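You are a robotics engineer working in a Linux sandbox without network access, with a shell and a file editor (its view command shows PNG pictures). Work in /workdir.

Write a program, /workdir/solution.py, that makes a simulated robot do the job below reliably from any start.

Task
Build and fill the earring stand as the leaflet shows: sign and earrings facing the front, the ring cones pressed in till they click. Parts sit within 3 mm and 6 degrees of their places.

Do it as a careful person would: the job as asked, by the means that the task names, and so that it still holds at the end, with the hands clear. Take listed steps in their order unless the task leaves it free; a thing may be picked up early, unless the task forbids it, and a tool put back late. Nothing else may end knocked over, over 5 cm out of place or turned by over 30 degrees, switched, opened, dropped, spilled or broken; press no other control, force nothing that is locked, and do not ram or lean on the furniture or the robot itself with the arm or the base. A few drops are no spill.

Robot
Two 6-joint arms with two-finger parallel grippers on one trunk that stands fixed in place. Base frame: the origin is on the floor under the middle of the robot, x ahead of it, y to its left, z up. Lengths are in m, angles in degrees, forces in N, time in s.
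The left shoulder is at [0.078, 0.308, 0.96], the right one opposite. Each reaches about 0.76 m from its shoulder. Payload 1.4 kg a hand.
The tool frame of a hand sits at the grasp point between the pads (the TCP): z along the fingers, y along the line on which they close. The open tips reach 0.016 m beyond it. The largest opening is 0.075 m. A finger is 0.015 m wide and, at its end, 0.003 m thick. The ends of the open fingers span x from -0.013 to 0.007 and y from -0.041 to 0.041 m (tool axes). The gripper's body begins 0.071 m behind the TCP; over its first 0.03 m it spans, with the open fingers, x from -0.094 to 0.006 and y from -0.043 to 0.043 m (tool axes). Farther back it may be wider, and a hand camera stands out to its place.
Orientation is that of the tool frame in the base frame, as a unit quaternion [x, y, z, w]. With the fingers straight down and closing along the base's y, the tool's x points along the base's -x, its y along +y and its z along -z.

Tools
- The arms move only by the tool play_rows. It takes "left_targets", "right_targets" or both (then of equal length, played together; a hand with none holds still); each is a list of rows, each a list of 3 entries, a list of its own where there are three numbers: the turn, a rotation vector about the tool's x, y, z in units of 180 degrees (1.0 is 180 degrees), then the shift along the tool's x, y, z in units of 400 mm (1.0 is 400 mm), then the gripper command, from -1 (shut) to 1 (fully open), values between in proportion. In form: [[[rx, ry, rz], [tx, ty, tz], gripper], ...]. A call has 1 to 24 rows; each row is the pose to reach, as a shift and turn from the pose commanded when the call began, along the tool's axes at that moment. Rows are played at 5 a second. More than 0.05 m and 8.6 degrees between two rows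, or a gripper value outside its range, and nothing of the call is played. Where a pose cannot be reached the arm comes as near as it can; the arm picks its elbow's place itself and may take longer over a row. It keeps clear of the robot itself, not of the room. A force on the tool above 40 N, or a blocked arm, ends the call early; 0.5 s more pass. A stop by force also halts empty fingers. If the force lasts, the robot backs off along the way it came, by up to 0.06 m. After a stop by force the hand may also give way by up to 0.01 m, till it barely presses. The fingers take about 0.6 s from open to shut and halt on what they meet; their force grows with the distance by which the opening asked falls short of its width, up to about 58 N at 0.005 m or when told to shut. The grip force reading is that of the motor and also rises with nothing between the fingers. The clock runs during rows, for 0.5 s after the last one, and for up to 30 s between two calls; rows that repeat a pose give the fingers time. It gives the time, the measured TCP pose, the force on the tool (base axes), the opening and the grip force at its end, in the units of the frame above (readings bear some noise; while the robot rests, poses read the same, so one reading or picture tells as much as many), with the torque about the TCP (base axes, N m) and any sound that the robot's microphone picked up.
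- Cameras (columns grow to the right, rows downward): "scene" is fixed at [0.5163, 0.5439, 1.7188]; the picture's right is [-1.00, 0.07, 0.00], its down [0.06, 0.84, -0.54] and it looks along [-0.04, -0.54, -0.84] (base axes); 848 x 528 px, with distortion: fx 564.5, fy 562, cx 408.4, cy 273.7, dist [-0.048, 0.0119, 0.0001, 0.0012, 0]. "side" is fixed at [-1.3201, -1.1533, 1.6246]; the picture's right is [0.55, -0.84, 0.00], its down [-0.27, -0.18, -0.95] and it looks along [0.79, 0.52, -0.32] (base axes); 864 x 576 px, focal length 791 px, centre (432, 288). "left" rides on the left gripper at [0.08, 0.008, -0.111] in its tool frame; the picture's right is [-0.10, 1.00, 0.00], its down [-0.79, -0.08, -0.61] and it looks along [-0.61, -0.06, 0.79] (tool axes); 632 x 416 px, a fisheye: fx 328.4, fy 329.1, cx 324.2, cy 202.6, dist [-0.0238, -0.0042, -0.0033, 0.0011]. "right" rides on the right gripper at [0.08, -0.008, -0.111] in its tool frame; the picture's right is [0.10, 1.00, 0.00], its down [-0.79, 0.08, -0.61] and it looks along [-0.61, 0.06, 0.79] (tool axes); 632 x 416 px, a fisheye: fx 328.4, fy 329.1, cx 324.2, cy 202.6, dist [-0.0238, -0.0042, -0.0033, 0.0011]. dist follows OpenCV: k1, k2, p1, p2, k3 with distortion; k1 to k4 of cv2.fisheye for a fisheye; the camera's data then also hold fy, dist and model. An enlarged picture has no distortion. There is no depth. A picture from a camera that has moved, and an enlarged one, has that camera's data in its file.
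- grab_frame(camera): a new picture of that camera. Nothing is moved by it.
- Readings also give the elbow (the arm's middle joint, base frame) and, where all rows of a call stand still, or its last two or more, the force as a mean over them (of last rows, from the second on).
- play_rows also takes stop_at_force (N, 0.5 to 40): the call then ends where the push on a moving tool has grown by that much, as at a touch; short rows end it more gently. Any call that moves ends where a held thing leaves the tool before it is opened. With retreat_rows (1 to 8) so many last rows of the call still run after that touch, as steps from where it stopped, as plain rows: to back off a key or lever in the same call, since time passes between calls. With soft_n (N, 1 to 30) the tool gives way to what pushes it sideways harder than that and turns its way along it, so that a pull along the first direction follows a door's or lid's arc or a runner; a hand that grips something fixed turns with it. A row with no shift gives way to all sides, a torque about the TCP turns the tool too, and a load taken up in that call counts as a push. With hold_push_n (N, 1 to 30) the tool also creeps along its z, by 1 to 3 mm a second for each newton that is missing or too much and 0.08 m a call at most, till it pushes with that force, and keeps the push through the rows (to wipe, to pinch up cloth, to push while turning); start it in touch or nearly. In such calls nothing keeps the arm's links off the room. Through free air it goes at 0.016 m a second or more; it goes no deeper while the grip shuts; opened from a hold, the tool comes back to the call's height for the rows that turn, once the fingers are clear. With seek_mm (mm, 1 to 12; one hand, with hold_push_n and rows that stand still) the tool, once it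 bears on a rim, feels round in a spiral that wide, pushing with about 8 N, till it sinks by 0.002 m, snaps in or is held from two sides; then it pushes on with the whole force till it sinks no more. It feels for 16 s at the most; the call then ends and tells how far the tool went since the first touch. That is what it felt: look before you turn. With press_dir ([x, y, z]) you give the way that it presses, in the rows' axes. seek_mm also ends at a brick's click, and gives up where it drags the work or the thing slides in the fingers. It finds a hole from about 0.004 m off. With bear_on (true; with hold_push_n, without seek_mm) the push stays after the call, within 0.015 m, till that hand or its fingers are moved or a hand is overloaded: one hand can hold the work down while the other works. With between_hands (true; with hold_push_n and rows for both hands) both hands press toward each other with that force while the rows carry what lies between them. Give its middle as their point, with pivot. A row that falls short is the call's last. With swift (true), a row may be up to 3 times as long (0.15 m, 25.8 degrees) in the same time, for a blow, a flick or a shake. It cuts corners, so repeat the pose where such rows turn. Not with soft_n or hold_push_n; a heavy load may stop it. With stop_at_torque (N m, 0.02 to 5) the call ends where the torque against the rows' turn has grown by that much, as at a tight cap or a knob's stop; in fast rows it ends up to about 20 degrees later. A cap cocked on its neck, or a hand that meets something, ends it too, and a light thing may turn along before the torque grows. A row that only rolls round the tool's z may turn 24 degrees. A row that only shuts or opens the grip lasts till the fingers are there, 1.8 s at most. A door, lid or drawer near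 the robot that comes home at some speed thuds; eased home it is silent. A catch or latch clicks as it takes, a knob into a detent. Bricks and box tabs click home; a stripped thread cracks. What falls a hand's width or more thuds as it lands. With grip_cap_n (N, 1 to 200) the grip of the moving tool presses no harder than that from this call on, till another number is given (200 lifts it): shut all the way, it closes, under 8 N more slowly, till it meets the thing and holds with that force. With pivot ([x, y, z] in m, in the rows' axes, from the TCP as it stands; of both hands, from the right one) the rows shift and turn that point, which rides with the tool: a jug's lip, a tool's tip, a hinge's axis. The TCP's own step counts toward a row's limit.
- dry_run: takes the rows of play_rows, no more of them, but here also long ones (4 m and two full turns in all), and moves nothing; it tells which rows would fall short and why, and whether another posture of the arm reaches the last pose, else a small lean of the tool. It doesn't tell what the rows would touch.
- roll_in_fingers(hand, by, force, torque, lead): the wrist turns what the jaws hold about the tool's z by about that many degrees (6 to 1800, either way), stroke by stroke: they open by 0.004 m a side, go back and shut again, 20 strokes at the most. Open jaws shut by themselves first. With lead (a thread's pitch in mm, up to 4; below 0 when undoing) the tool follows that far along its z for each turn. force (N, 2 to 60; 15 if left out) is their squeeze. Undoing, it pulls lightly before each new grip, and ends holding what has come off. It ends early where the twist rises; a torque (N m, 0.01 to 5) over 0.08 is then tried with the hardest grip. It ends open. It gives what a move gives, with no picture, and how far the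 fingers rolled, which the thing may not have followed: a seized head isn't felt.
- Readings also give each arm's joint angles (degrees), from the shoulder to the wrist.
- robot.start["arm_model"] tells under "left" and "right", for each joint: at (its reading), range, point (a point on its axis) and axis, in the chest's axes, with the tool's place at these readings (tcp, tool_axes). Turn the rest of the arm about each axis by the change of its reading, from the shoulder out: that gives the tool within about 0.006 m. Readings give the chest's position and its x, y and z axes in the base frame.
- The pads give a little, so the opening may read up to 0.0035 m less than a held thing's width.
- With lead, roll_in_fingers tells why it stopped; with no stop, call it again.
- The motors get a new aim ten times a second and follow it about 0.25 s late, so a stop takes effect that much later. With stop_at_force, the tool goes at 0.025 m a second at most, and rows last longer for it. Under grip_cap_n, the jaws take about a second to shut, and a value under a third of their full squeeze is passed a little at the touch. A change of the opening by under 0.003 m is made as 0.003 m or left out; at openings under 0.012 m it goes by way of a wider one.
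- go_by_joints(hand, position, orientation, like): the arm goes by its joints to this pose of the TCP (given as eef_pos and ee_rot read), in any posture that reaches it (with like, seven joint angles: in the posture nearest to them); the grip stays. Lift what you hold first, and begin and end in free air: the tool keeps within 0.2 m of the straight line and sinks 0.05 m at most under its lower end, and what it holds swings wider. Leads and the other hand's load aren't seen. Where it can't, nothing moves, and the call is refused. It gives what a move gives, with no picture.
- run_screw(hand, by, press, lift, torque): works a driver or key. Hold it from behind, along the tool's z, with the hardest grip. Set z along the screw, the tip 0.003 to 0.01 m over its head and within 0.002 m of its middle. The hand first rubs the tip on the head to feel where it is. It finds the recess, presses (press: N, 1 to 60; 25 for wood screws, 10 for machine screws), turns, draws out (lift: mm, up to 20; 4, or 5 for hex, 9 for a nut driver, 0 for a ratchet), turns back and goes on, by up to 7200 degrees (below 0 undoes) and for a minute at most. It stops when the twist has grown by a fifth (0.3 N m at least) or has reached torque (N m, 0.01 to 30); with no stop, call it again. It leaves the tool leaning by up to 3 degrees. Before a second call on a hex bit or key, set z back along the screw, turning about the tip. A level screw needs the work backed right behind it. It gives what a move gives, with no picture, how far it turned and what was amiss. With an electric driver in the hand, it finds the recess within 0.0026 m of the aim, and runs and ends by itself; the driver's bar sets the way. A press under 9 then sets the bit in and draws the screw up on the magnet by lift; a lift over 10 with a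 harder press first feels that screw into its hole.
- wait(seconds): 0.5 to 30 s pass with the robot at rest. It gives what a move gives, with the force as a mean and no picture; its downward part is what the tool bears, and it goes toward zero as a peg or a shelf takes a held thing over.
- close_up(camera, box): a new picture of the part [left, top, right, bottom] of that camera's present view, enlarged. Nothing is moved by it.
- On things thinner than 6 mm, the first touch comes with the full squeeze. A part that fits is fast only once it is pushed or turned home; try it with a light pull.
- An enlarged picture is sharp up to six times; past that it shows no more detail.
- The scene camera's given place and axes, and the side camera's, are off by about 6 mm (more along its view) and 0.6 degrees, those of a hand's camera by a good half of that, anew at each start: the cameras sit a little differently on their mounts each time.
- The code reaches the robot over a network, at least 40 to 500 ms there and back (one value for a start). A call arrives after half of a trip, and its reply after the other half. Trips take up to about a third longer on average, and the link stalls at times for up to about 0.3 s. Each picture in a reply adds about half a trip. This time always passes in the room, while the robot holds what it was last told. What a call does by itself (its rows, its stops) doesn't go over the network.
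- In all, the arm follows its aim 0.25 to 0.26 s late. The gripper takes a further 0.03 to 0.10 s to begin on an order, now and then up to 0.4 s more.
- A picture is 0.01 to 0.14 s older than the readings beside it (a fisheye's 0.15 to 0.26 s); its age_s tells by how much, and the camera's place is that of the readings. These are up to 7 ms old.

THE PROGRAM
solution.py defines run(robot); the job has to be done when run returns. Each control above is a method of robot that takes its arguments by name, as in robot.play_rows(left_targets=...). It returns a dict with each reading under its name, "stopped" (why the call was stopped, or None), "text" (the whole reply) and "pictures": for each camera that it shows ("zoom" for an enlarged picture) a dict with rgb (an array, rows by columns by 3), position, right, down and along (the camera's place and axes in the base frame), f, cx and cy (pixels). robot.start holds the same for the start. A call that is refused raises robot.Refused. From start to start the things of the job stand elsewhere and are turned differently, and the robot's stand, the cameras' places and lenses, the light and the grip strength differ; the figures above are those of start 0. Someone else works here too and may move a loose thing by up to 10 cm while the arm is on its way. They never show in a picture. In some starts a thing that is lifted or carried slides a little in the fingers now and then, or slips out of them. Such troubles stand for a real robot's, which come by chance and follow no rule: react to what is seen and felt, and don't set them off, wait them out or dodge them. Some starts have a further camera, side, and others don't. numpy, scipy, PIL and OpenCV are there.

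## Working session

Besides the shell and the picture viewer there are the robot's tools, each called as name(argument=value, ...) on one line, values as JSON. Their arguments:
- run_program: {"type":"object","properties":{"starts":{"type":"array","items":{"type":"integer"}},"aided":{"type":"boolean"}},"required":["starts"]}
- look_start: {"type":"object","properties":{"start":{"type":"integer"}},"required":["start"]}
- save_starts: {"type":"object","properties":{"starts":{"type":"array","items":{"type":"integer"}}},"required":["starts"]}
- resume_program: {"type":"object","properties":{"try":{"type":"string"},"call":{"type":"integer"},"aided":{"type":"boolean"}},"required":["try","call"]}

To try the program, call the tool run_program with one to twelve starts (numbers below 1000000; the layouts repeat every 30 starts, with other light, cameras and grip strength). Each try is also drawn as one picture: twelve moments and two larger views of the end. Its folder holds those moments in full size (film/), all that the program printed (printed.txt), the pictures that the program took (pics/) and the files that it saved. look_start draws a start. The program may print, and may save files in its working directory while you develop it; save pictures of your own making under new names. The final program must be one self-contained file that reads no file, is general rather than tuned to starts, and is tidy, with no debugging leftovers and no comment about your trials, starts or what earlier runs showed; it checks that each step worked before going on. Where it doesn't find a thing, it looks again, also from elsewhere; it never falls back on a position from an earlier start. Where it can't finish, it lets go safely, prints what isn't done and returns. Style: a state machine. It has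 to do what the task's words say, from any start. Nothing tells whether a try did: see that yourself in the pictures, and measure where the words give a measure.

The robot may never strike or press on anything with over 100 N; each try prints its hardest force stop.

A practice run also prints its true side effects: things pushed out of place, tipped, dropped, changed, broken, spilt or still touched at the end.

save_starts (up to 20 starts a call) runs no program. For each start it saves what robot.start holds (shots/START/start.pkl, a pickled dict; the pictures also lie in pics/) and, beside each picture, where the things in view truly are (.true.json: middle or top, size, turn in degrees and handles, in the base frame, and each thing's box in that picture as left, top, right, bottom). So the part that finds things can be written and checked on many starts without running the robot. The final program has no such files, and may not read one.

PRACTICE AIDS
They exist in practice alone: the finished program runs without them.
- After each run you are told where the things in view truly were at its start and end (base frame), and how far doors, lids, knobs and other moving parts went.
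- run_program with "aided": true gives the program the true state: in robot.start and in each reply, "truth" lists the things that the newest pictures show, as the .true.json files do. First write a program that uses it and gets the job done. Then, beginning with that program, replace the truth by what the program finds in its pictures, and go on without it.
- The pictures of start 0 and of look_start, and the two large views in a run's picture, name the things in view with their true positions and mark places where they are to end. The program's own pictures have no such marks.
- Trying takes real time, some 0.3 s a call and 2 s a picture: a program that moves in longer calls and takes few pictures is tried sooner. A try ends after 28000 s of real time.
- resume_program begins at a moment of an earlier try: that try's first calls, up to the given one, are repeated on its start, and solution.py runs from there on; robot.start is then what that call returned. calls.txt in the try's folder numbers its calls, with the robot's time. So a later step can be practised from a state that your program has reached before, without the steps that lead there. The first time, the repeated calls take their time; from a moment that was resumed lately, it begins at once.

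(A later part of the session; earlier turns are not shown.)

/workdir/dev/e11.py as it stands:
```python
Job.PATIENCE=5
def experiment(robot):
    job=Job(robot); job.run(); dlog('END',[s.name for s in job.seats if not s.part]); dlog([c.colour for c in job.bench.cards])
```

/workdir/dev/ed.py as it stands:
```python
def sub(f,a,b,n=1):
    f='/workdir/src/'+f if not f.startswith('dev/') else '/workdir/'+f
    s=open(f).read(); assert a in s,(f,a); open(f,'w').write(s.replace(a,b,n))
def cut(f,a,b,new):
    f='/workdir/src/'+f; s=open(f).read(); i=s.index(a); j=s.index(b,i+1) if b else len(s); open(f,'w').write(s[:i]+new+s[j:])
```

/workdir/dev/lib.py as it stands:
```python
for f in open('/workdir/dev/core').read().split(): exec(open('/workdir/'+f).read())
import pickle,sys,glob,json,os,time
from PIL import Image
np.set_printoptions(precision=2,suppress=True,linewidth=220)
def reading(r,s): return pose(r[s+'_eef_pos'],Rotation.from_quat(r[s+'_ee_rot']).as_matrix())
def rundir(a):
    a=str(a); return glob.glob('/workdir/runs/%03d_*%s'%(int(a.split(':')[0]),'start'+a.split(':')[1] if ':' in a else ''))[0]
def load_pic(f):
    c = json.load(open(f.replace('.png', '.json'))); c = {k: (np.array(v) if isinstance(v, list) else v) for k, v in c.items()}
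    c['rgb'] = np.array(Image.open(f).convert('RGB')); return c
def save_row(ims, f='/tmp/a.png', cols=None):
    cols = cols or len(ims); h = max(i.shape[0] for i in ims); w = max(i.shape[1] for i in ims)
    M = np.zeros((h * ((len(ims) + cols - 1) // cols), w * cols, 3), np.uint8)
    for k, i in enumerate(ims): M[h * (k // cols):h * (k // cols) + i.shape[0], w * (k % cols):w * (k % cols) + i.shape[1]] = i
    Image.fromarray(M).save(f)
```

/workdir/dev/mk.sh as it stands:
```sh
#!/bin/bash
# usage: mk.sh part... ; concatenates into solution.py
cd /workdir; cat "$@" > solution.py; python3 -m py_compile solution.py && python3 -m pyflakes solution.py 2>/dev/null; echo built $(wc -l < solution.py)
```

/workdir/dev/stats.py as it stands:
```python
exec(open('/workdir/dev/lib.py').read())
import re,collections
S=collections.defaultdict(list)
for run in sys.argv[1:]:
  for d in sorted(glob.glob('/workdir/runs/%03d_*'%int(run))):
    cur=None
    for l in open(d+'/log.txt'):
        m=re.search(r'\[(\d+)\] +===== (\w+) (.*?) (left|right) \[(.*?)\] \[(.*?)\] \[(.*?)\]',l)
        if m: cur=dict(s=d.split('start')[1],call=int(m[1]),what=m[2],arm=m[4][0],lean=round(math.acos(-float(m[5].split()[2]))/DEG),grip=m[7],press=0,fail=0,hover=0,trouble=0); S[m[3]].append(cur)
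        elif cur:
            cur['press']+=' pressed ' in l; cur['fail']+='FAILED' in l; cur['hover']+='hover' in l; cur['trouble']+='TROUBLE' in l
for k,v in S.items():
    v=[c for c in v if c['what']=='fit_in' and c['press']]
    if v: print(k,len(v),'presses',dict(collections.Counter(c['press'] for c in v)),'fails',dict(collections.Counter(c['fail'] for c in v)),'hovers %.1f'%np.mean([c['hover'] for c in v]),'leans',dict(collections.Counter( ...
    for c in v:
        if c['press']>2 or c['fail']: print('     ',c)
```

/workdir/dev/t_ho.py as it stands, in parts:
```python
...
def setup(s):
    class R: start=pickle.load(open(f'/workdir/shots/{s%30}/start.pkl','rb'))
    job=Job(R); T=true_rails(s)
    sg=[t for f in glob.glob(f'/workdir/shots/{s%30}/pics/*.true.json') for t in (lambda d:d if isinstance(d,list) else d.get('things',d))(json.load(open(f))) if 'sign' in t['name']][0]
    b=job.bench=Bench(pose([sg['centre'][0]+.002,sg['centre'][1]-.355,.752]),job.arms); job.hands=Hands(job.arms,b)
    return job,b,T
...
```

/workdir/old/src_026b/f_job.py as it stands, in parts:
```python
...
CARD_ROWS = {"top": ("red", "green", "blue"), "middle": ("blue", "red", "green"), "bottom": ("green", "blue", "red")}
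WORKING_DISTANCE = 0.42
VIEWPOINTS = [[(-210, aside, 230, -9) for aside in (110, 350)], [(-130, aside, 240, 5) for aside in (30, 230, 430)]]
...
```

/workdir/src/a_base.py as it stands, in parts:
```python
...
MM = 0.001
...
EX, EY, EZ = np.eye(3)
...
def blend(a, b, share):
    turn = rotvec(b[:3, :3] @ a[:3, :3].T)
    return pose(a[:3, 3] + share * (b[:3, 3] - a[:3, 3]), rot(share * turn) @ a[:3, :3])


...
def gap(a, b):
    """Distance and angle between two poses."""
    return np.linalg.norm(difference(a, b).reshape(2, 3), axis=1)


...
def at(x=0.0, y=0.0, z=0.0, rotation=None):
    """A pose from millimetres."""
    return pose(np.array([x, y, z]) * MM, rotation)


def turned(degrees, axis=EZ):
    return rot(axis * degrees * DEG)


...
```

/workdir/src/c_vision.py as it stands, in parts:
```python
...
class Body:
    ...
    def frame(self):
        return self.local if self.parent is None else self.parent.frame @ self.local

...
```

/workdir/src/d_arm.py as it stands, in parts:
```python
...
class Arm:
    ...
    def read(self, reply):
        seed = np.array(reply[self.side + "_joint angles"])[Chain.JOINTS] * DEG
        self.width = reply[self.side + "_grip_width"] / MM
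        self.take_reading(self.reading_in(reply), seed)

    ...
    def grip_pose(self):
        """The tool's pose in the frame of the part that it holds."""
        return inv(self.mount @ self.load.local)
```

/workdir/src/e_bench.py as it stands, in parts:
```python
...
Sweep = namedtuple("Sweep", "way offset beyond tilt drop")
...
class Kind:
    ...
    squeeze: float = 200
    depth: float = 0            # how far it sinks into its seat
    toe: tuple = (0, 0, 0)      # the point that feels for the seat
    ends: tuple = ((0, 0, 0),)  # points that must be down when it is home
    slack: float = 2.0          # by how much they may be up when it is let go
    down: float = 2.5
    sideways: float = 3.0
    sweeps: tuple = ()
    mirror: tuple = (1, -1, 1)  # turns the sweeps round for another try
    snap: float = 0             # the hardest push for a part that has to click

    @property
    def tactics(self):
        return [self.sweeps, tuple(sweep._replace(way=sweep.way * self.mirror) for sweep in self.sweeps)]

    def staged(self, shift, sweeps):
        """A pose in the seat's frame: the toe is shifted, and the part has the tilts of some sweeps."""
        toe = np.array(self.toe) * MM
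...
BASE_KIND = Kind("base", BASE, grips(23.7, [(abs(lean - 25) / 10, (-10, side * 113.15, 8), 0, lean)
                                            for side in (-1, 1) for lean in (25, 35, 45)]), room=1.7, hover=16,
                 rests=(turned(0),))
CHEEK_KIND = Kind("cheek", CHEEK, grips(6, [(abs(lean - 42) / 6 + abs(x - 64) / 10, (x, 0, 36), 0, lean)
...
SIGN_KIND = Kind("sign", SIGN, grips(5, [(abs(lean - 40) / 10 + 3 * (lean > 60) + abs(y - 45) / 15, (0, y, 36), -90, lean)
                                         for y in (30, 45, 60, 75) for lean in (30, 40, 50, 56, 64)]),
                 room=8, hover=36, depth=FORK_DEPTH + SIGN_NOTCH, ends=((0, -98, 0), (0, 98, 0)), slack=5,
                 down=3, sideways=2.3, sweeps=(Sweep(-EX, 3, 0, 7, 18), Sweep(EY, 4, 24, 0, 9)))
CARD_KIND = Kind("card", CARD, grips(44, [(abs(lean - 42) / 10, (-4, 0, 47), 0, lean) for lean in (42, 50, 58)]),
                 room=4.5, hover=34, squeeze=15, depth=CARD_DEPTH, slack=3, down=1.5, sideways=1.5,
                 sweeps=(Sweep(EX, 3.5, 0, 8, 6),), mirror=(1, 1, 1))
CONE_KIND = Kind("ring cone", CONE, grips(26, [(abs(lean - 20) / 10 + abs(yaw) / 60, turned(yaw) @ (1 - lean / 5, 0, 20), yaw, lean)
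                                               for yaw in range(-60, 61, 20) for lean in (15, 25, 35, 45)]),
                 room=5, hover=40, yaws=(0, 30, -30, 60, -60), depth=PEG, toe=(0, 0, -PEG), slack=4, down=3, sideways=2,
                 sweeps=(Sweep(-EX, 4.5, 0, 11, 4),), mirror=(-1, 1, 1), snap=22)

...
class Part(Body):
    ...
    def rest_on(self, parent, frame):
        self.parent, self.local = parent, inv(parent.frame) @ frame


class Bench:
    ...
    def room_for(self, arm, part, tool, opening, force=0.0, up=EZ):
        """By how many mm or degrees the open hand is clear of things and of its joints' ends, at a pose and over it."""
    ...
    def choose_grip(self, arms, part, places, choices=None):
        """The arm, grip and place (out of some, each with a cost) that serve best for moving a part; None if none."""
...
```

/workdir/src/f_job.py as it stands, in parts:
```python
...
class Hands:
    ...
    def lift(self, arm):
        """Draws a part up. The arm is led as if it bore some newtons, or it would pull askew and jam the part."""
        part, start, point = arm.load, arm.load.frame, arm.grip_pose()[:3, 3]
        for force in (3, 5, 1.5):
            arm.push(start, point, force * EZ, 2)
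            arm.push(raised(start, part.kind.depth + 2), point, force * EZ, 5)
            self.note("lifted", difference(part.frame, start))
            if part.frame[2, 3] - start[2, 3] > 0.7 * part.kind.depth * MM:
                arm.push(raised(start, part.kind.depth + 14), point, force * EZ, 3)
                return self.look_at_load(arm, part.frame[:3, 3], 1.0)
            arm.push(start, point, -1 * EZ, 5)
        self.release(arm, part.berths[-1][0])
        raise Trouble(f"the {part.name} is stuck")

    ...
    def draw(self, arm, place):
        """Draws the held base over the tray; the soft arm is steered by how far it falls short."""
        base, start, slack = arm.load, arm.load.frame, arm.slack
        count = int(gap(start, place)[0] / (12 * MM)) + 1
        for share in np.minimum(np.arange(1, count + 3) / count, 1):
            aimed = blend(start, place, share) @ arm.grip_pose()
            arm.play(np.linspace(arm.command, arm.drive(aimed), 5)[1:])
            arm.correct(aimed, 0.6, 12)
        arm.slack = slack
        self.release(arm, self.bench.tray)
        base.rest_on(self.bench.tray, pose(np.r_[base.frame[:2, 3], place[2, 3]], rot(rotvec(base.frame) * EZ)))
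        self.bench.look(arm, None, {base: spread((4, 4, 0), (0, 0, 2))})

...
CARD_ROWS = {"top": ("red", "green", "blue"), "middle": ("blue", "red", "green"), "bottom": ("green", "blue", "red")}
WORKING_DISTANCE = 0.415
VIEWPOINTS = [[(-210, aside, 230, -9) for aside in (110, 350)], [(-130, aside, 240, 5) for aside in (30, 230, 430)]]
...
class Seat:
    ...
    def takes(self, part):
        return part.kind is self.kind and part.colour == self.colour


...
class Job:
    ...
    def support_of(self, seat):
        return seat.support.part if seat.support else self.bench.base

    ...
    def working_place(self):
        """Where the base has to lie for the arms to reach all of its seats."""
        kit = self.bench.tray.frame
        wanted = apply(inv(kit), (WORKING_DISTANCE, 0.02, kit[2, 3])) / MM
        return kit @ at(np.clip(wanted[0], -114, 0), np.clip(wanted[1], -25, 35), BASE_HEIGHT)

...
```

```bash
cd /workdir; cat > dev/ins.sh <<'EOF'
#!/bin/bash
# ins.sh run start kindpattern : insertion traces of one kind
awk -v k="$3" '/=====/{p=($0~k)} p' /workdir/runs/$(printf %03d $1)_start$2/log.txt | grep -E "=====|\] +\[|pressed|FAILED|snap|TROUBLE|lifted" | sed -E 's/ +/ /g; s/\[ /[/g; s/\[0. 0. 0.\]//g' | cut -c1-${4:-190}
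EOF
chmod +x dev/ins.sh; dev/ins.sh 27 83 cone; dev/ins.sh 27 85 cone; dev/ins.sh 27 85 sign 400;  python3 dev/stats.py 27; grep -h lifted runs/027_*/log.txt | sed -E 's/.*lifted \[([^]]*)\].*/\1/' | awk '{printf "%s/%s ",$1,$3}'
```

```text
[755] ===== fit_in ring cone left [0.32 0.27 -0.91] [353.6 -66.8 773.1] [-3.1 -2.6 20. ]
[767] hover [0.7 -0.8 4.3] [-0.4 -0.5 -0.1]
[769] grip 24.5 [-0.5 0.3 -2.9] [-0.5 -0. -0.2]
[771] lifted [4.9 0.6 13.9] [-0.1 -1.3 -0.1]
[781] hover [0.5 -0.3 -2.5] [-0.1 -0.2 0.1]
[792] [4.2 0.6 9.6] [3. -0.2 9.5] [1. -0.6 9.4] [0.2 -0.6 8.9] [2.3 0.4 9.2] [4. 0.4 9.2]
 pressed [3.2 0.9 10.2] [0.3 -0.9 -0.5]
[792] FAILED  
[799] hover [0.2 2.1 -0.4] [0. 0.3 0.2]
[804] hover [0.8 -0.6 -0.7] [0.2 0.2 -0.3]
[815] [3.9 0.1 9.4] [2.4 -0.8 9.1] [1.5 -0.8 8.7] [-0.9 -0.7 8.5] [0.5 0.1 9.3] [2.4 -0.4 9.5]
 pressed [2.4 -0.2 9.9] [0.1 -1. 0.3]
[815] FAILED  
[822] hover [0.4 0.5 0.6] [0.1 -0.2 0.1]
[833] [4.6 0.7 9.4] [3. -0.3 9.2] [1.8 -0.6 8.9] [0.9 -0.6 8.9] [1.7 0.1 9.4] [3.4 0.3 9.5]
 pressed [3.7 0.1 10. ] [0.3 -0.9 0.1]
[833] FAILED  
[842] hover [0.2 0. -1. ] [0.1 -0.1 0.4]
[853] [3.1 0.9 9.4] [1.9 0.1 9.2] [0.6 -0.5 9. ] [-0.3 -0.2 8.8] [1.2 0.6 9.5] [3. 1. 9.4]
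 pressed [3. 0.5 9.8] [0.2 -1. -0.4]
[853] FAILED  
[860] hover [0.2 -0.2 1.3] [-0. 0. -0.3]
[871] [4.6 0.6 9.3] [2.8 -0.4 9.2] [1.6 -0.9 8.8] [0.3 -0.6 8.9] [0.7 -0.5 8.6] [3.8 0.3 8.7]
 pressed [4.2 0.5 9.8] [-0. -1. 0.2]
[871] FAILED  
[872] TROUBLE the right ring cone does not go in  
[885] ~review base 0.61 [427. 17. 764.] [-0. -0. -1.] 0.61/1393 ev 316
[885] ~review sign 0.65 [504. 17. 930.] [0. 0. -1.] 0.65/104 ev 26
[885] ~review cheek 0.70 [446. -81. 849.] [-0. -0. -1.] 0.70/122 ev 50
[885] ~review cheek 0.63 [449. 115. 849.] [-0. -0. -1.] 0.63/119 ev 34
[885] ~review ring cone 0.57 [581. 305. 793.] [-0. -0. 0.] 0.57/8 ev 2
[885] ~review card 0.69 [469. -46. 879.] [0. -1. -1.] 0.69/28 ev 11
[885] ~review card 0.75 [471. 77. 879.] [-0. -1. -0.] 0.75/20 ev 9
[885] ~review card 0.68 [470. 14. 879.] [0. -1. -0.] 0.68/16 ev 6
[885] ~review card 0.69 [432. 16. 852.] [0. 1. -0.] 0.69/24 ev 9
[885] ~review card 0.70 [431. -46. 851.] [-0. 0. -1.] 0.70/32 ev 12
[885] ~review card 0.67 [433. 79. 851.] [-0. 1. -1.] 0.67/28 ev 10
[885] ~review card 0.68 [395. 78. 824.] [0. -1. -0.] 0.68/30 ev 11
[885] ~review card 0.79 [394. 16. 824.] [0. -1. -0.] 0.79/36 ev 18
[885] ~review card 0.81 [394. -46. 824.] [0. -0. 0.] 0.81/34 ev 18
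[885] ~review rail 0.65 [471. 16. 851.] [-0. -2. -1.] 0.65/191 ev 61
[885] ~review rail 0.59 [433. 17. 823.] [0. 0. -1.] 0.59/250 ev 56
[885] ~review rail 0.63 [395. 17. 795.] [0. -1. -1.] 0.63/306 ev 78
[885] sits green card of the middle row [-2.5 -1.5 0.4] [0.3 -0.2 0.1]
[891] hover [0.2 -1.4 2.2] [-0.1 -0.3 -0. ]
[894] hover [-0.8 -0.1 -0.3] [0.1 0.1 -0. ]
[905] [4.2 0.5 8.7] [3.1 -0.3 8.5] [1.1 -0.7 8.5] [0.6 -1.1 8.2] [-2.2 0.5 0.3] [-0.3 0.7 -0.1]
 pressed [0. 0. -0.1] [0.2 -0. -0.4]
[906] press 8 [-1. 0. -1.7] [0.1 0.4 -0.1]
[907] press 11 [-1.6 -0.2 -2.7] [-0.2 0.4 -0.1]
[908] press 14 snap [-1.8 -0.3 -4. ] [-0.3 0.5 -0.2]
[914] sits right ring cone [-0.7 0. -0.2] [-0. -0.1 -0. ]
[914] ===== fit_in ring cone left [0.32 -0.27 -0.91] [356. 103.4 773.3] [-3.1 2.6 20. ]
[921] hover [0.7 -0.9 3.8] [0.4 -0.2 -0.3]
[923] grip 24.5 [-0.5 1.7 -0.8] [-0. -0.3 0. ]
[925] lifted [2.9 0.6 13.4] [-0.4 -0.7 -0. ]
[935] hover [0.3 2.5 -2.4] [0.1 0. 0.2]
[938] hover [-0.6 0.5 -0.8] [-0.1 0.3 -0.3]
[949] [2.6 0.2 8.7] [2.3 -0.2 8.4] [1.5 -0.8 8.1] [0.7 -1.2 8.2] [-0.6 -2.1 1.7] [0.2 -0.8 -0.8]
 pressed [0.6 -0.8 0.1] [0. -0.6 0.1]
[950] press 8 [-0.6 0.4 -1.5] [-0.2 -0.1 -0. ]
[951] press 11 [-1.8 -0. -1.9] [0.1 0.2 -0.1]
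[952] press 14 [-2.3 0.3 -2.4] [0.2 0.4 -0.1]
[953] press 18 snap [-3.6 1. -4.2] [0.4 0.7 -0.1]
[959] sits left ring cone [-1.2 1. -0.3] [-0.2 -0. -0. ]
[969] ~review base 0.63 [427. 16. 764.] [0. -0. -1.] 0.63/1400 ev 364
[969] ~review sign 0.64 [503. 15. 930.] [0. 0. -1.] 0.64/105 ev 27
[969] ~review cheek 0.67 [446. -83. 849.] [-0. -0. -1.] 0.67/123 ev 46
[969] ~review cheek 0.74 [449. 113. 849.] [0. -0. -1.] 0.74/103 ev 49
[969] ~review ring cone 0.75 [353. -68. 798.] [0. -0. -1.] 0.75/22 ev 11
[969] ~review ring cone 0.71 [355. 102. 798.] [0. -1. -1.] 0.71/22 ev 10
[969] ~review card 0.67 [469. -47. 879.] [-0. -1. -1.] 0.67/19 ev 7
[969] ~review card 0.79 [471. 76. 880.] [0. -1. -0.] 0.79/22 ev 12
[969] ~review card 0.69 [470. 13. 879.] [0. -1. -0.] 0.69/17 ev 7
[969] ~review card 0.76 [432. 15. 851.] [0. 1. -1.] 0.76/20 ev 10
[969] ~review card 0.65 [431. -48. 852.] [-0. 1. -1.] 0.65/27 ev 9
[969] ~review card 0.73 [433. 77. 851.] [0. 1. -1.] 0.73/35 ev 15
[969] ~review card 0.76 [395. 77. 824.] [1. -1. -0.] 0.76/33 ev 16
[969] ~review card 0.77 [394. 15. 824.] [1. -1. -0.] 0.77/32 ev 16
[969] ~review card 0.63 [396. -47. 823.] [0. -1. 0.] 0.63/34 ev 10
[969] ~review rail 0.68 [471. 15. 852.] [-0. -1. -1.] 0.68/180 ev 65
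[969] ~review rail 0.61 [433. 15. 823.] [-0. 0. -1.] 0.61/245 ev 60
[969] ~review rail 0.62 [395. 16. 795.] [0. -0. -0.] 0.62/306 ev 73
[969] sits green card of the middle row [-2.5 -1.5 0.4] [0.3 -0.2 0.1]
[970] ['red', 'blue', 'green', 'red', 'blue', 'green', 'red', 'blue', 'green']
[767] ===== fit_in ring cone left [0.44 0.37 -0.82] [356.3 -68. 771.3] [-4.6 -3.9 20. ]
[779] hover [2.5 -0.4 3.5] [-0.3 -0.7 -0.1]
[784] hover [-0.3 0.4 -0.9] [0. 0.1 -0.1]
[786] grip 24.5 [0.2 -0.1 0. ] [0. -0.1 0.2]
[788] lifted [6.6 0.2 16. ] [0.1 -1.4 0.1]
[802] hover [4.2 0.7 3.9] [-0.2 -0.2 0.4]
[807] hover [-0.1 0.8 -1.6] [0.3 0. 0.1]
[820] [3.6 -1.4 8.3] [1.5 -2.4 8.1] [0.4 -3.2 7.8] [-0.3 -2.9 7.4] [0.2 -1.1 6.6] [1.9 -0.9 6.7]
 pressed [3.4 -0.6 10.3] [0.5 -0.9 0.1]
[820] FAILED  
[831] hover [-0.9 0.4 -2. ] [0.2 -0.1 0. ]
[844] [-5.7 -1. 8.9] [-4.5 -1.5 9. ] [-3.7 -1.3 8.7] [-0.1 -0.3 3. ] [1.2 -2.1 -0.9] [-0.5 -1.9 -0.9]
 pressed [0.2 0.3 -0.2] [-0.2 0.1 -0.3]
[845] press 8 [-1.5 -0.6 -2.4] [-0.3 0.5 0.1]
[846] press 11 [-1.5 -0.9 -3.3] [-0.3 0.6 0.1]
[847] press 14 [-2.2 -1.5 -4. ] [-0.5 0.6 0.2]
[848] press 18 snap [-3.3 -2.5 -6.2] [-0.5 0.8 0.3]
[856] sits right ring cone [-0.7 -0.4 -0.3] [-0.1 -0.1 -0. ]
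[856] ===== fit_in ring cone left [0.29 0.5 -0.82] [361.5 102. 771.1] [-3. -5.2 20. ]
[863] hover [0.9 -4.6 0.3] [-0.3 0. 0.2]
[866] hover [0.2 -0.3 0.1] [0.1 0.2 -0.4]
[868] grip 24.5 [-0.4 -0.8 -0.2] [-0.2 -0.1 -0.1]
[870] lifted [5.5 0.3 17. ] [0.1 -1.4 0.1]
[884] hover [0. 4.5 1.6] [0.4 -0.1 -0.3]
[889] hover [-1. 0.5 -1.1] [0.4 0.4 -0.5]
[902] [2. -1.8 7.3] [1.2 -2.5 7. ] [0.8 -2.3 7.1] [-0.3 -2.6 6.5] [0.7 1.3 5.7] [2.2 1.2 5.4]
 pressed [3.3 -0.2 9.7] [0.8 -1.5 0.7]
[902] FAILED  
[913] hover [-0.1 -0. -0.6] [-0.4 0.3 -0. ]
[926] [-0.5 0.3 5.4] [-1. -0.9 1.7] [-1.4 -1.6 1.2] [-2.6 -1.8 0.6] [-1.7 1.7 -1.8] [-0.8 2.2 -1.6]
 pressed [0.4 1.9 -0. ] [0.5 -0.2 1. ]
[927] press 8 [-1.2 -1.7 -2.2] [0. -0. 0.8]
[928] press 11 [-1.6 -1.3 -2.9] [-0.2 -0.1 0.6]
[929] press 14 [-1.6 -0.8 -3.4] [-0.2 0.1 0.8]
[930] press 18 snap [-1.5 -2. -5.2] [-0.3 0.1 0.9]
[936] sits left ring cone [-0.7 -0.3 -0.1] [0. -0. -0.]
[947] ~review base 0.60 [431. 12. 762.] [0. -0. -2.] 0.60/1358 ev 312
[947] ~review sign 0.61 [508. 10. 928.] [0. 0. -2.] 0.61/110 ev 25
[947] ~review cheek 0.68 [449. -87. 846.] [0. -0. -1.] 0.68/108 ev 41
[947] ~review cheek 0.65 [455. 109. 846.] [0. -0. -1.] 0.65/92 ev 34
[947] ~review ring cone 0.70 [356. -72. 795.] [0. -1. -1.] 0.70/22 ev 10
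[947] ~review ring cone 0.66 [361. 99. 795.] [0. -1. -1.] 0.66/20 ev 7
[947] ~review card 0.66 [471. -53. 877.] [0. -2. -1.] 0.66/17 ev 6
[947] ~review card 0.75 [475. 72. 878.] [-0. -2. -2.] 0.75/18 ev 8
[947] ~review card 0.62 [474. 8. 877.] [0. -1. -2.] 0.62/15 ev 5
[947] ~review card 0.70 [435. 11. 849.] [0. -1. -1.] 0.70/21 ev 8
[947] ~review card 0.68 [434. -52. 849.] [-0. -0. -2.] 0.68/25 ev 9
[947] ~review card 0.70 [437. 73. 850.] [0. -1. -1.] 0.70/35 ev 14
[947] ~review card 0.73 [400. 73. 822.] [0. -3. -1.] 0.73/33 ev 14
[947] ~review card 0.74 [398. 11. 822.] [0. -2. -2.] 0.74/31 ev 14
[947] ~review card 0.78 [397. -51. 821.] [1. -3. -0.] 0.78/31 ev 16
[947] ~review rail 0.63 [475. 11. 849.] [0. -1. -2.] 0.63/159 ev 47
[947] ~review rail 0.62 [437. 12. 821.] [0. -0. -2.] 0.62/237 ev 61
[947] ~review rail 0.62 [399. 12. 793.] [1. -2. -1.] 0.62/303 ev 71
[948] ['red', 'blue', 'green', 'red', 'blue', 'green', 'red', 'blue', 'green']
[354] ===== fit_in sign left [0. -0.83 -0.56] [507.5 11.9 905.1] [0. 45. 36.]
[362] hover [2.9 -2.4 3.1] [-0.5 -0.2 0.2]
[365] hover [0.6 1.9 0.1] [0.4 -0.3 0. ]
[367] grip 4.0 [-2.7 0.7 -2.3] [0.1 0.3 -0.4]
[369] lifted [11.9 1.8 45.1] [0.3 -3.2 -0. ]
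[379] hover [-4.8 -0.9 -3.6] [-0.1 0.5 -0.5]
[382] hover [0.7 1.5 -3.1] [0.3 -0.1 0.3]
[385] hover [-1.5 0.9 0.6] [0.3 0.3 -0.1]
[388] hover [1. -0.3 0.9] [0. -0.2 0.1]
[407] [4.1 -3.4 28.8] [3.1 -4.5 28.8] [0.8 -5.4 28.5] [-7.4 -1.3 18. ] [-0. -2. 9.] [1.1 2.2 9.1] [1.4 7. 8.4] [1.9 11.6 8.2] [2.2 14.5 7.7] [1.9 16.8 7.5] [2.1 19.8 6.8] [1.2 22. 2.4] [1.2 15.7 -3. ] [-0.3 4.1 -2.9]
 pressed [0.3 1.4 0.6] [-0.3 0.7 -0.2]
[412] sits sign [-0.3 0.3 0.1] [-0.1 -0.1 -0.1]
rail 6 presses {2: 1, 1: 5} fails {0: 6} hovers 3.8 leans {('r', 30): 1, ('l', 20): 2, ('r', 0): 2, ('r', 40): 1}
cheek 4 presses {1: 4} fails {0: 4} hovers 3.8 leans {('l', 42): 4}
sign 2 presses {1: 2} fails {0: 2} hovers 5.0 leans {('l', 56): 2}
card 18 presses {1: 18} fails {0: 18} hovers 2.7 leans {('r', 50): 4, ('r', 42): 14}
ring cone 4 presses {6: 1, 1: 1, 2: 2} fails {5: 1, 0: 1, 1: 2} hovers 5.5 leans {('l', 24): 2, ('l', 35): 2}
      {'s': '83', 'call': 755, 'what': 'fit_in', 'arm': 'l', 'lean': 24, 'grip': '-3.1 -2.6 20. ', 'press': 6, 'fail': 5, 'hover': 9, 'trouble': 1}
      {'s': '85', 'call': 767, 'what': 'fit_in', 'arm': 'l', 'lean': 35, 'grip': '-4.6 -3.9 20. ', 'press': 2, 'fail': 1, 'hover': 5, 'trouble': 0}
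      {'s': '85', 'call': 856, 'what': 'fit_in', 'arm': 'l', 'lean': 35, 'grip': '-3.  -5.2 20. ', 'press': 2, 'fail': 1, 'hover': 5, 'trouble': 0}
4.1/12.6 2.5/10.7 8.4/21.3 6.9/16.8 0.7/12.9 3.4/12.2 -0.6/11.5 11.2/45.8 0.9/11.3 1.4/13. 9.6/21.1 0.9/11. 6.9/17.1 1.1/9.4 1.1/12.2 1.8/11.1 5.5/17. 4.9/13.9 2.9/13.4 3.5/13.3 1.6/11. 5.1/17.5 6.4/18.3 0.6/12.8 4.7/13.4 -1./10.7 11.9/45.1 5.2/16.8 1.6/10.9 7.7/18.5 0.9/10.7 1.5/11.5 1.7/10.5 1./12. 1.9/10.3 6.8/17.8 6.6/16. 5.5/17. 
```

```bash
cd /workdir; cat > /tmp/ed2.py <<'EOF'
exec(open('/workdir/dev/ed.py').read())
sub('e_bench.py','''    mirror: tuple = (1, -1, 1)  # turns the sweeps round for another try
''','')
sub('e_bench.py','''        return [self.sweeps, tuple(sweep._replace(way=sweep.way * self.mirror) for sweep in self.sweeps)]''',
'''        """The sweeps, and their mirror image for another try."""
        return [self.sweeps, tuple(sweep._replace(way=sweep.way * (1, -1, 1)) for sweep in self.sweeps)]''')
sub('e_bench.py','''Sweep(EX, 3.5, 0, 8, 6),), mirror=(1, 1, 1))''','''Sweep(EX, 3.5, 0, 8, 6),))''')
sub('e_bench.py','''slack=4, down=3, sideways=2,
                 sweeps=(Sweep(-EX, 4.5, 0, 11, 4),), mirror=(-1, 1, 1), snap=22)''','''slack=4, down=3, sideways=2.5,
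                 sweeps=(Sweep(EX, 5, 0, 9, 4),), snap=22)''')
sub('e_bench.py','abs(lean - 20) / 10 + abs(yaw) / 60','abs(lean - 35) / 10 + abs(yaw) / 60')
sub('e_bench.py','for lean in (15, 25, 35, 45)]),\n                 room=5','for lean in (25, 35, 45)]),\n                 room=5')
sub('e_bench.py','Sweep(EY, 4, 24, 0, 9)','Sweep(EY, 4, 28, 0, 9)')
sub('f_job.py','for force in (3, 5, 1.5):','for force in (2.3, 5, 1):')
EOF
python3 /tmp/ed2.py; sed -i 's/grep -E "=====/grep -v "~" | grep -E "=====/' dev/ins.sh; dev/mk.sh $(cat dev/core) src/dev.py dev/e11.py; (python3 dev/t_all.py 0 5,0,1 > /tmp/a1.txt 2>&1 &) ; python3 dev/t_all.py 0 3,2,4 > /tmp/a2.txt 2>&1; sleep 5; cat /tmp/a1.txt /tmp/a2.txt | sed -E 's/chee.*sign/sign/'
```

```text
built 2002
5 (12, -6, -2.5) [427. -71.] sign l64y75 r4|ring l45Y-60 e7/7 r6|ring l45Y-60 e12/12 r6 7s
5 (12, 6, 2.5) [427. -59.] sign l56y45 r4|ring l45Y-60 e7/7 r6|ring l45Y40 e12/12 r5 6s
5 (3, 0, 0) [418. -65.] sign l56y45 r4|ring l45Y-60 e7/7 r6|ring l35Y40 e4/4 r4 6s
0 (12, -6, -2.5) [427. -21.] sign l56y45 r2|ring l45Y-60 e7/7 r6|ring l45Y-60 e12/12 r6 7s
0 (12, 6, 2.5) [427.  -9.] sign l56y45 r5|ring l45Y-60 e7/7 r6|ring l35Y40 e4/4 r4 6s
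0 (3, 0, 0) [418. -15.] sign l56y45 r5|ring l45Y-60 e7/7 r5|ring l35Y60 e3/3 r3 7s
1 (12, -6, -2.5) [427.  14.] sign l56y45 r3|ring l35Y40 e11/11 r5|ring l45Y-60 e12/12 r6 6s
1 (12, 6, 2.5) [427.  26.] sign l56y45 r5|ring l45Y-60 e7/7 r6|ring l35Y40 e4/4 r4 6s
1 (3, 0, 0) [418.  20.] sign l56y45 r5|ring l35Y40 e11/11 r5|ring l35Y60 e3/3 r3 6s
3 (12, -6, -2.5) [427.  19.] sign l56y45 r3|ring l35Y40 e11/11 r5|ring l45Y-60 e12/12 r6 6s
3 (12, 6, 2.5) [427.  31.] sign l56y45 r6|ring l45Y-60 e7/7 r6|ring l35Y40 e4/4 r4 6s
3 (3, 0, 0) [418.  25.] sign l56y45 r5|ring l35Y40 e11/11 r5|ring l35Y60 e3/3 r3 5s
2 (12, -6, -2.5) [427.  69.] sign l56y45 r3|ring l35Y40 e11/11 r5|ring l45Y60 e7/7 r6 6s
2 (12, 6, 2.5) [427.  81.] sign l56y45 r5|ring l35Y40 e11/11 r5|ring l45Y60 e7/7 r5 6s
2 (3, 0, 0) [418.  75.] sign l56y45 r5|ring l35Y40 e11/11 r5|ring l45Y60 e7/7 r6 6s
4 (12, -6, -2.5) [415. -21.] sign l56y45 r4|ring l45Y-60 e7/7 r5|ring l35Y60 e3/3 r3 6s
4 (12, 6, 2.5) [415.  -9.] sign l56y45 r6|ring l35Y-60 e3/3 r3|ring l35Y-60 e2/2 r1 7s
4 (3, 0, 0) [415. -15.] sign l56y45 r5|ring l35Y-60 e3/3 r3|ring l35Y60 e3/3 r2 7s
```

```bash
cd /workdir; cat > /tmp/ed2.py <<'EOF'
exec(open('/workdir/dev/ed.py').read())
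sub('e_bench.py','for yaw in range(-60, 61, 20) for lean in (25, 35, 45)','for yaw in range(-75, 76, 15) for lean in (25, 32, 39, 46)')
sub('f_job.py','WORKING_DISTANCE = 0.415','WORKING_DISTANCE = 0.42')
sub('f_job.py','-114, 0','-112, 0')
EOF
python3 /tmp/ed2.py; dev/mk.sh $(cat dev/core) src/dev.py dev/e11.py; (python3 dev/t_all.py 0 5,0,1 > /tmp/a1.txt 2>&1 &) ; python3 dev/t_all.py 0 2,4 > /tmp/a2.txt 2>&1; sleep 35; cat /tmp/a1.txt /tmp/a2.txt | sed -E 's/chee.*sign/sign/'
```

```text
built 2002
5 (12, -6, -2.5) [432. -71.] sign l64y75 r4|ring l46Y-60 e8/8 r6|ring l39Y45 e6/6 r6 9s
5 (12, 6, 2.5) [432. -59.] sign l56y45 r4|ring l46Y-60 e8/8 r6|ring l39Y45 e6/6 r6 8s
5 (3, 0, 0) [423. -65.] sign l56y45 r3|ring l46Y-60 e8/8 r6|ring l39Y45 e6/6 r6 8s
0 (12, -6, -2.5) [432. -21.] sign l64y75 r4|ring l46Y-60 e8/8 r6|ring l39Y45 e6/6 r6 8s
0 (12, 6, 2.5) [432.  -9.] sign l56y45 r5|ring l46Y-60 e8/8 r6|ring l39Y45 e6/6 r6 8s
0 (3, 0, 0) [423. -15.] sign l56y45 r4|ring l46Y-60 e8/8 r6|ring l39Y45 e6/6 r6 8s
1 (12, -6, -2.5) [432.  14.] sign l56y45 r2|ring l46Y-60 e8/8 r6|ring l39Y45 e6/6 r6 9s
1 (12, 6, 2.5) [432.  26.] sign l56y45 r5|ring l32Y30 e8/8 r5|ring l39Y45 e6/6 r6 7s
1 (3, 0, 0) [423.  20.] sign l56y45 r5|ring l39Y-60 e4/4 r4|ring l39Y45 e6/6 r6 8s
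2 (12, -6, -2.5) [432.  69.] sign l56y45 r2|NONE green card of the bottom row|ring l46Y45 e12/12 r6|ring l39Y45 e6/6 r6 9s
2 (12, 6, 2.5) [432.  81.] sign l56y45 r5|ring l32Y30 e8/8 r5|ring l39Y45 e6/6 r6 8s
2 (3, 0, 0) [423.  75.] sign l56y45 r5|ring l39Y45 e11/11 r5|ring l46Y60 e8/8 r6 9s
4 (12, -6, -2.5) [420. -21.] sign l56y45 r3|ring l46Y-60 e8/8 r6|ring l39Y45 e6/6 r6 8s
4 (12, 6, 2.5) [420.  -9.] sign l56y45 r6|ring l39Y-60 e4/4 r4|ring l39Y45 e6/6 r6 7s
4 (3, 0, 0) [420. -15.] sign l56y45 r5|ring l39Y-60 e4/4 r4|ring l39Y45 e6/6 r6 8s
```

```bash
cd /workdir; cat > /tmp/t1.py <<'EOF'
__name__='x'
exec(open('/workdir/dev/t_ho.py').read())
for s in (2,):
  for x,y,yaw in [(x,y,a) for y in (-33,-25,-18,-10,0) for x,a in ((-95,-2.5),(-105,0),(-95,2.5))]:
    job,b,T=setup(s); b.base.rest_on(b.tray,b.tray.frame@at(x,y,19,turned(yaw)))
    for c,col in zip(b.cards,['red','blue','green']*3): c.colour=col
    b.lost=[]; out=[]
    for seat in job.seats:
        place=job.support_of(seat).frame@seat.local; used=[x.part for x in job.seats]; ch=None
        for part in b.parts:
            if seat.takes(part) and part not in used:
                if part.kind in (CARD_KIND,SIGN_KIND,CONE_KIND): ch=b.choose_grip(job.arms,part,[(0,place)])
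                last=part
                if ch or part.kind is not CARD_KIND: break
        part=last
        if ch:
            arm,grip,_=ch; w=grip.width+2*part.kind.room
            out.append('%s%s%.0f/%.0f'%(part.name[0] if part.kind is not CARD_KIND else part.colour[0].upper(),arm.side[0],b.room_for(arm,part,part.frame@grip.frame,w),b.room_for(arm,part,place@grip.frame,w,part.kind.snap)))
        elif part.kind in (CARD_KIND,SIGN_KIND,CONE_KIND): out.append('NONE')
        part.rest_on(job.support_of(seat),place); seat.part=part
    print(x,y,yaw,' '.join(out),flush=True)
EOF
python3 /tmp/t1.py; grep -h -E "^\[[0-9]+\] +base \[|===== draw" runs/02[4-7]_*/log.txt | sed -E 's/.*draw_base base (.).*\[([^]]*)\] \[([^]]*)\]$/\1 \2 | \3/; s/^\[[0-9]+\] +//' | paste - - | sed -E 's/ +/ /g' | sort | cut -c1-100
```

```text
-95 -33 -2.5 sl14/2 Rr20/6 Gr2/6 Br21/3 Br15/11 Rr16/7 Gr8/6 NONE Br11/9 Rr14/6 rl6/6 rl6/6
-105 -33 0 sl14/5 Rr20/6 Gr1/7 Br21/5 Br15/12 Rr16/8 Gr3/2 Gr9/14 Br11/10 Rr12/5 rl6/5 rl6/5
-95 -33 2.5 sl14/5 Rr20/6 Gr4/7 Br21/5 Br15/12 Rr16/8 Gr7/5 NONE Br11/10 Rr12/6 rl5/5 rl6/6
-95 -25 -2.5 sl14/2 Rr20/6 Gr7/6 Br21/2 Br15/11 Rr16/6 Gl2/10 Gr9/13 Br11/9 Rr14/5 rl6/6 rl6/6
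-105 -25 0 sl14/5 Rr20/6 Gr7/7 Br21/4 Br15/11 Rr16/7 Gl5/10 Gr9/14 Br11/10 Rr14/7 rl6/5 rl6/6
-95 -25 2.5 sl14/5 Rr20/6 Gr11/7 Br21/4 Br15/11 Rr16/7 Gl6/10 Gr9/14 Br11/10 Rr14/7 rl5/5 rl6/6
-95 -18 -2.5 sl14/2 Rr20/6 Gl7/10 Bl2/6 Br15/10 Rr16/6 Gl6/10 Gr9/13 Br11/8 Rr16/7 rl6/6 rl6/6
-105 -18 0 sl14/5 Rr20/6 Gr13/6 Br21/3 Br15/11 Rr16/7 Gl6/10 Gr9/13 Br11/9 Rr14/6 rl6/5 rl6/6
-95 -18 2.5 sl14/5 Rr20/6 Gl7/10 Br21/3 Br15/11 Rr16/7 Gl6/10 Gr9/13 Br11/9 Rr14/6 rl5/5 rl6/6
-95 -10 -2.5 sl14/2 Rr20/6 Gl7/10 Bl2/6 Br15/10 Rr18/7 Gl6/10 Gr9/12 Br11/8 Rr16/6 rl6/6 rl6/6
-105 -10 0 sl14/4 Rr20/6 Gl7/10 Bl2/6 Br15/11 Rr16/6 Gl6/10 Gr9/13 Br11/9 Rr16/7 rl6/6 rl6/6
-95 -10 2.5 sl14/5 Rr20/6 Gl7/10 Bl2/6 Br15/10 Rr16/6 Gl6/10 Gr9/13 Br11/9 Rr14/6 rl5/5 rl6/6
-95 0 -2.5 sl14/2 Rr20/6 Gl7/10 Bl2/6 Br15/9 Rr18/7 Gl6/10 Gr9/12 Br11/7 Rr16/5 rl6/6 rl6/6
-105 0 0 sl14/4 Rr20/6 Gl7/10 Bl2/6 Br15/10 Rr18/8 Gl6/10 Gr9/12 Br11/8 Rr16/6 rl6/6 rl6/6
-95 0 2.5 sl14/4 Rr20/6 Gl7/10 Bl2/6 Br15/10 Rr18/8 Gl6/10 Gr9/12 Br11/8 Rr16/7 rl5/5 rl6/6
l 420. 31.8 770.3 | -10. 113.2 8. 	base [3.9 3.2 0. ] [0. 0. 1.9]
l 421.2 81.6 771.3 | -10. 113.2 8. 	base [1.5 4.4 0. ] [0. 0. 1.7]
r 419.6 -70.4 771.1 | -10. -113.2 8. 	base [ 7.2 -3.8 0. ] [ 0. 0. -2.2]
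r 420. -10. 769.7 | -10. -113.2 8. 	base [ 7.7 -6.3 0. ] [ 0. 0. -2.7]
r 420. -69.9 771.4 | -10. -113.2 8. 	base [ 4.3 -4.9 0. ] [ 0. 0. -1.6]
r 420. 20. 770.6 | -10. -113.2 8. 	base [ 6.9 -6.3 0. ] [ 0. 0. -2.]
r 420. 20. 771. | -10. -113.2 8. 	base [ 5.7 -2.7 0. ] [ 0. 0. -1.9]
r 423. 20.1 772.4 | -10. -113.2 8. 	base [ 4.3 -4.1 0. ] [ 0. 0. -1.4]
r 424.3 20. 771.6 | -10. -113.2 8. 	base [ 4.5 -3.8 0. ] [ 0. 0. -1.7]
r 426. 19.9 770.4 | -10. -113.2 8. 	base [ 5.6 -5.2 0. ] [ 0. 0. -1.6]
r 426.3 20. 771.2 | -10. -113.2 8. 	base [ 3.7 -4.4 0. ] [ 0. 0. -1.8]
r 428. 20.1 772.4 | -10. -113.2 8. 	base [ 5.7 -3.9 0. ] [ 0. 0. -1.4]
r 431. 19.9 770.3 | -10. -113.2 8. 	base [ 7.4 -5.9 0. ] [ 0. 0. -2.]
```

```bash
cd /workdir; cat > /tmp/ed2.py <<'EOF'
exec(open('/workdir/dev/ed.py').read())
sub('f_job.py','np.clip(wanted[1], -25, 35)','np.clip(wanted[1], -12, 33)')
sub('f_job.py','np.clip(wanted[0], -112, 0)','np.clip(wanted[0], -110, 0)')
sub('f_job.py','''        """Draws the held base over the tray; the soft arm is steered by how far it falls short."""
        base, start, slack = arm.load, arm.load.frame, arm.slack
        count = int(gap(start, place)[0] / (12 * MM)) + 1
        for share in np.minimum(np.arange(1, count + 3) / count, 1):
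            aimed = blend(start, place, share) @ arm.grip_pose()
''','''        """Draws the held base over the tray. It trails the grip at its side, and the soft arm falls short."""
        base, start, slack = arm.load, arm.load.frame, arm.slack
        side = np.sign(arm.grip_pose()[1, 3])
        beyond = place @ at(-4, -4 * side, 0, turned(-1.8 * side))
        count = int(gap(start, place)[0] / (12 * MM)) + 1
        for share in np.minimum(np.arange(1, count + 3) / count, 1):
            aimed = blend(start, beyond, share) @ arm.grip_pose()
''')
EOF
python3 /tmp/ed2.py; dev/mk.sh $(cat dev/core) src/dev.py dev/e11.py; cp -r src old/src_028
```

```text
built 2004
```

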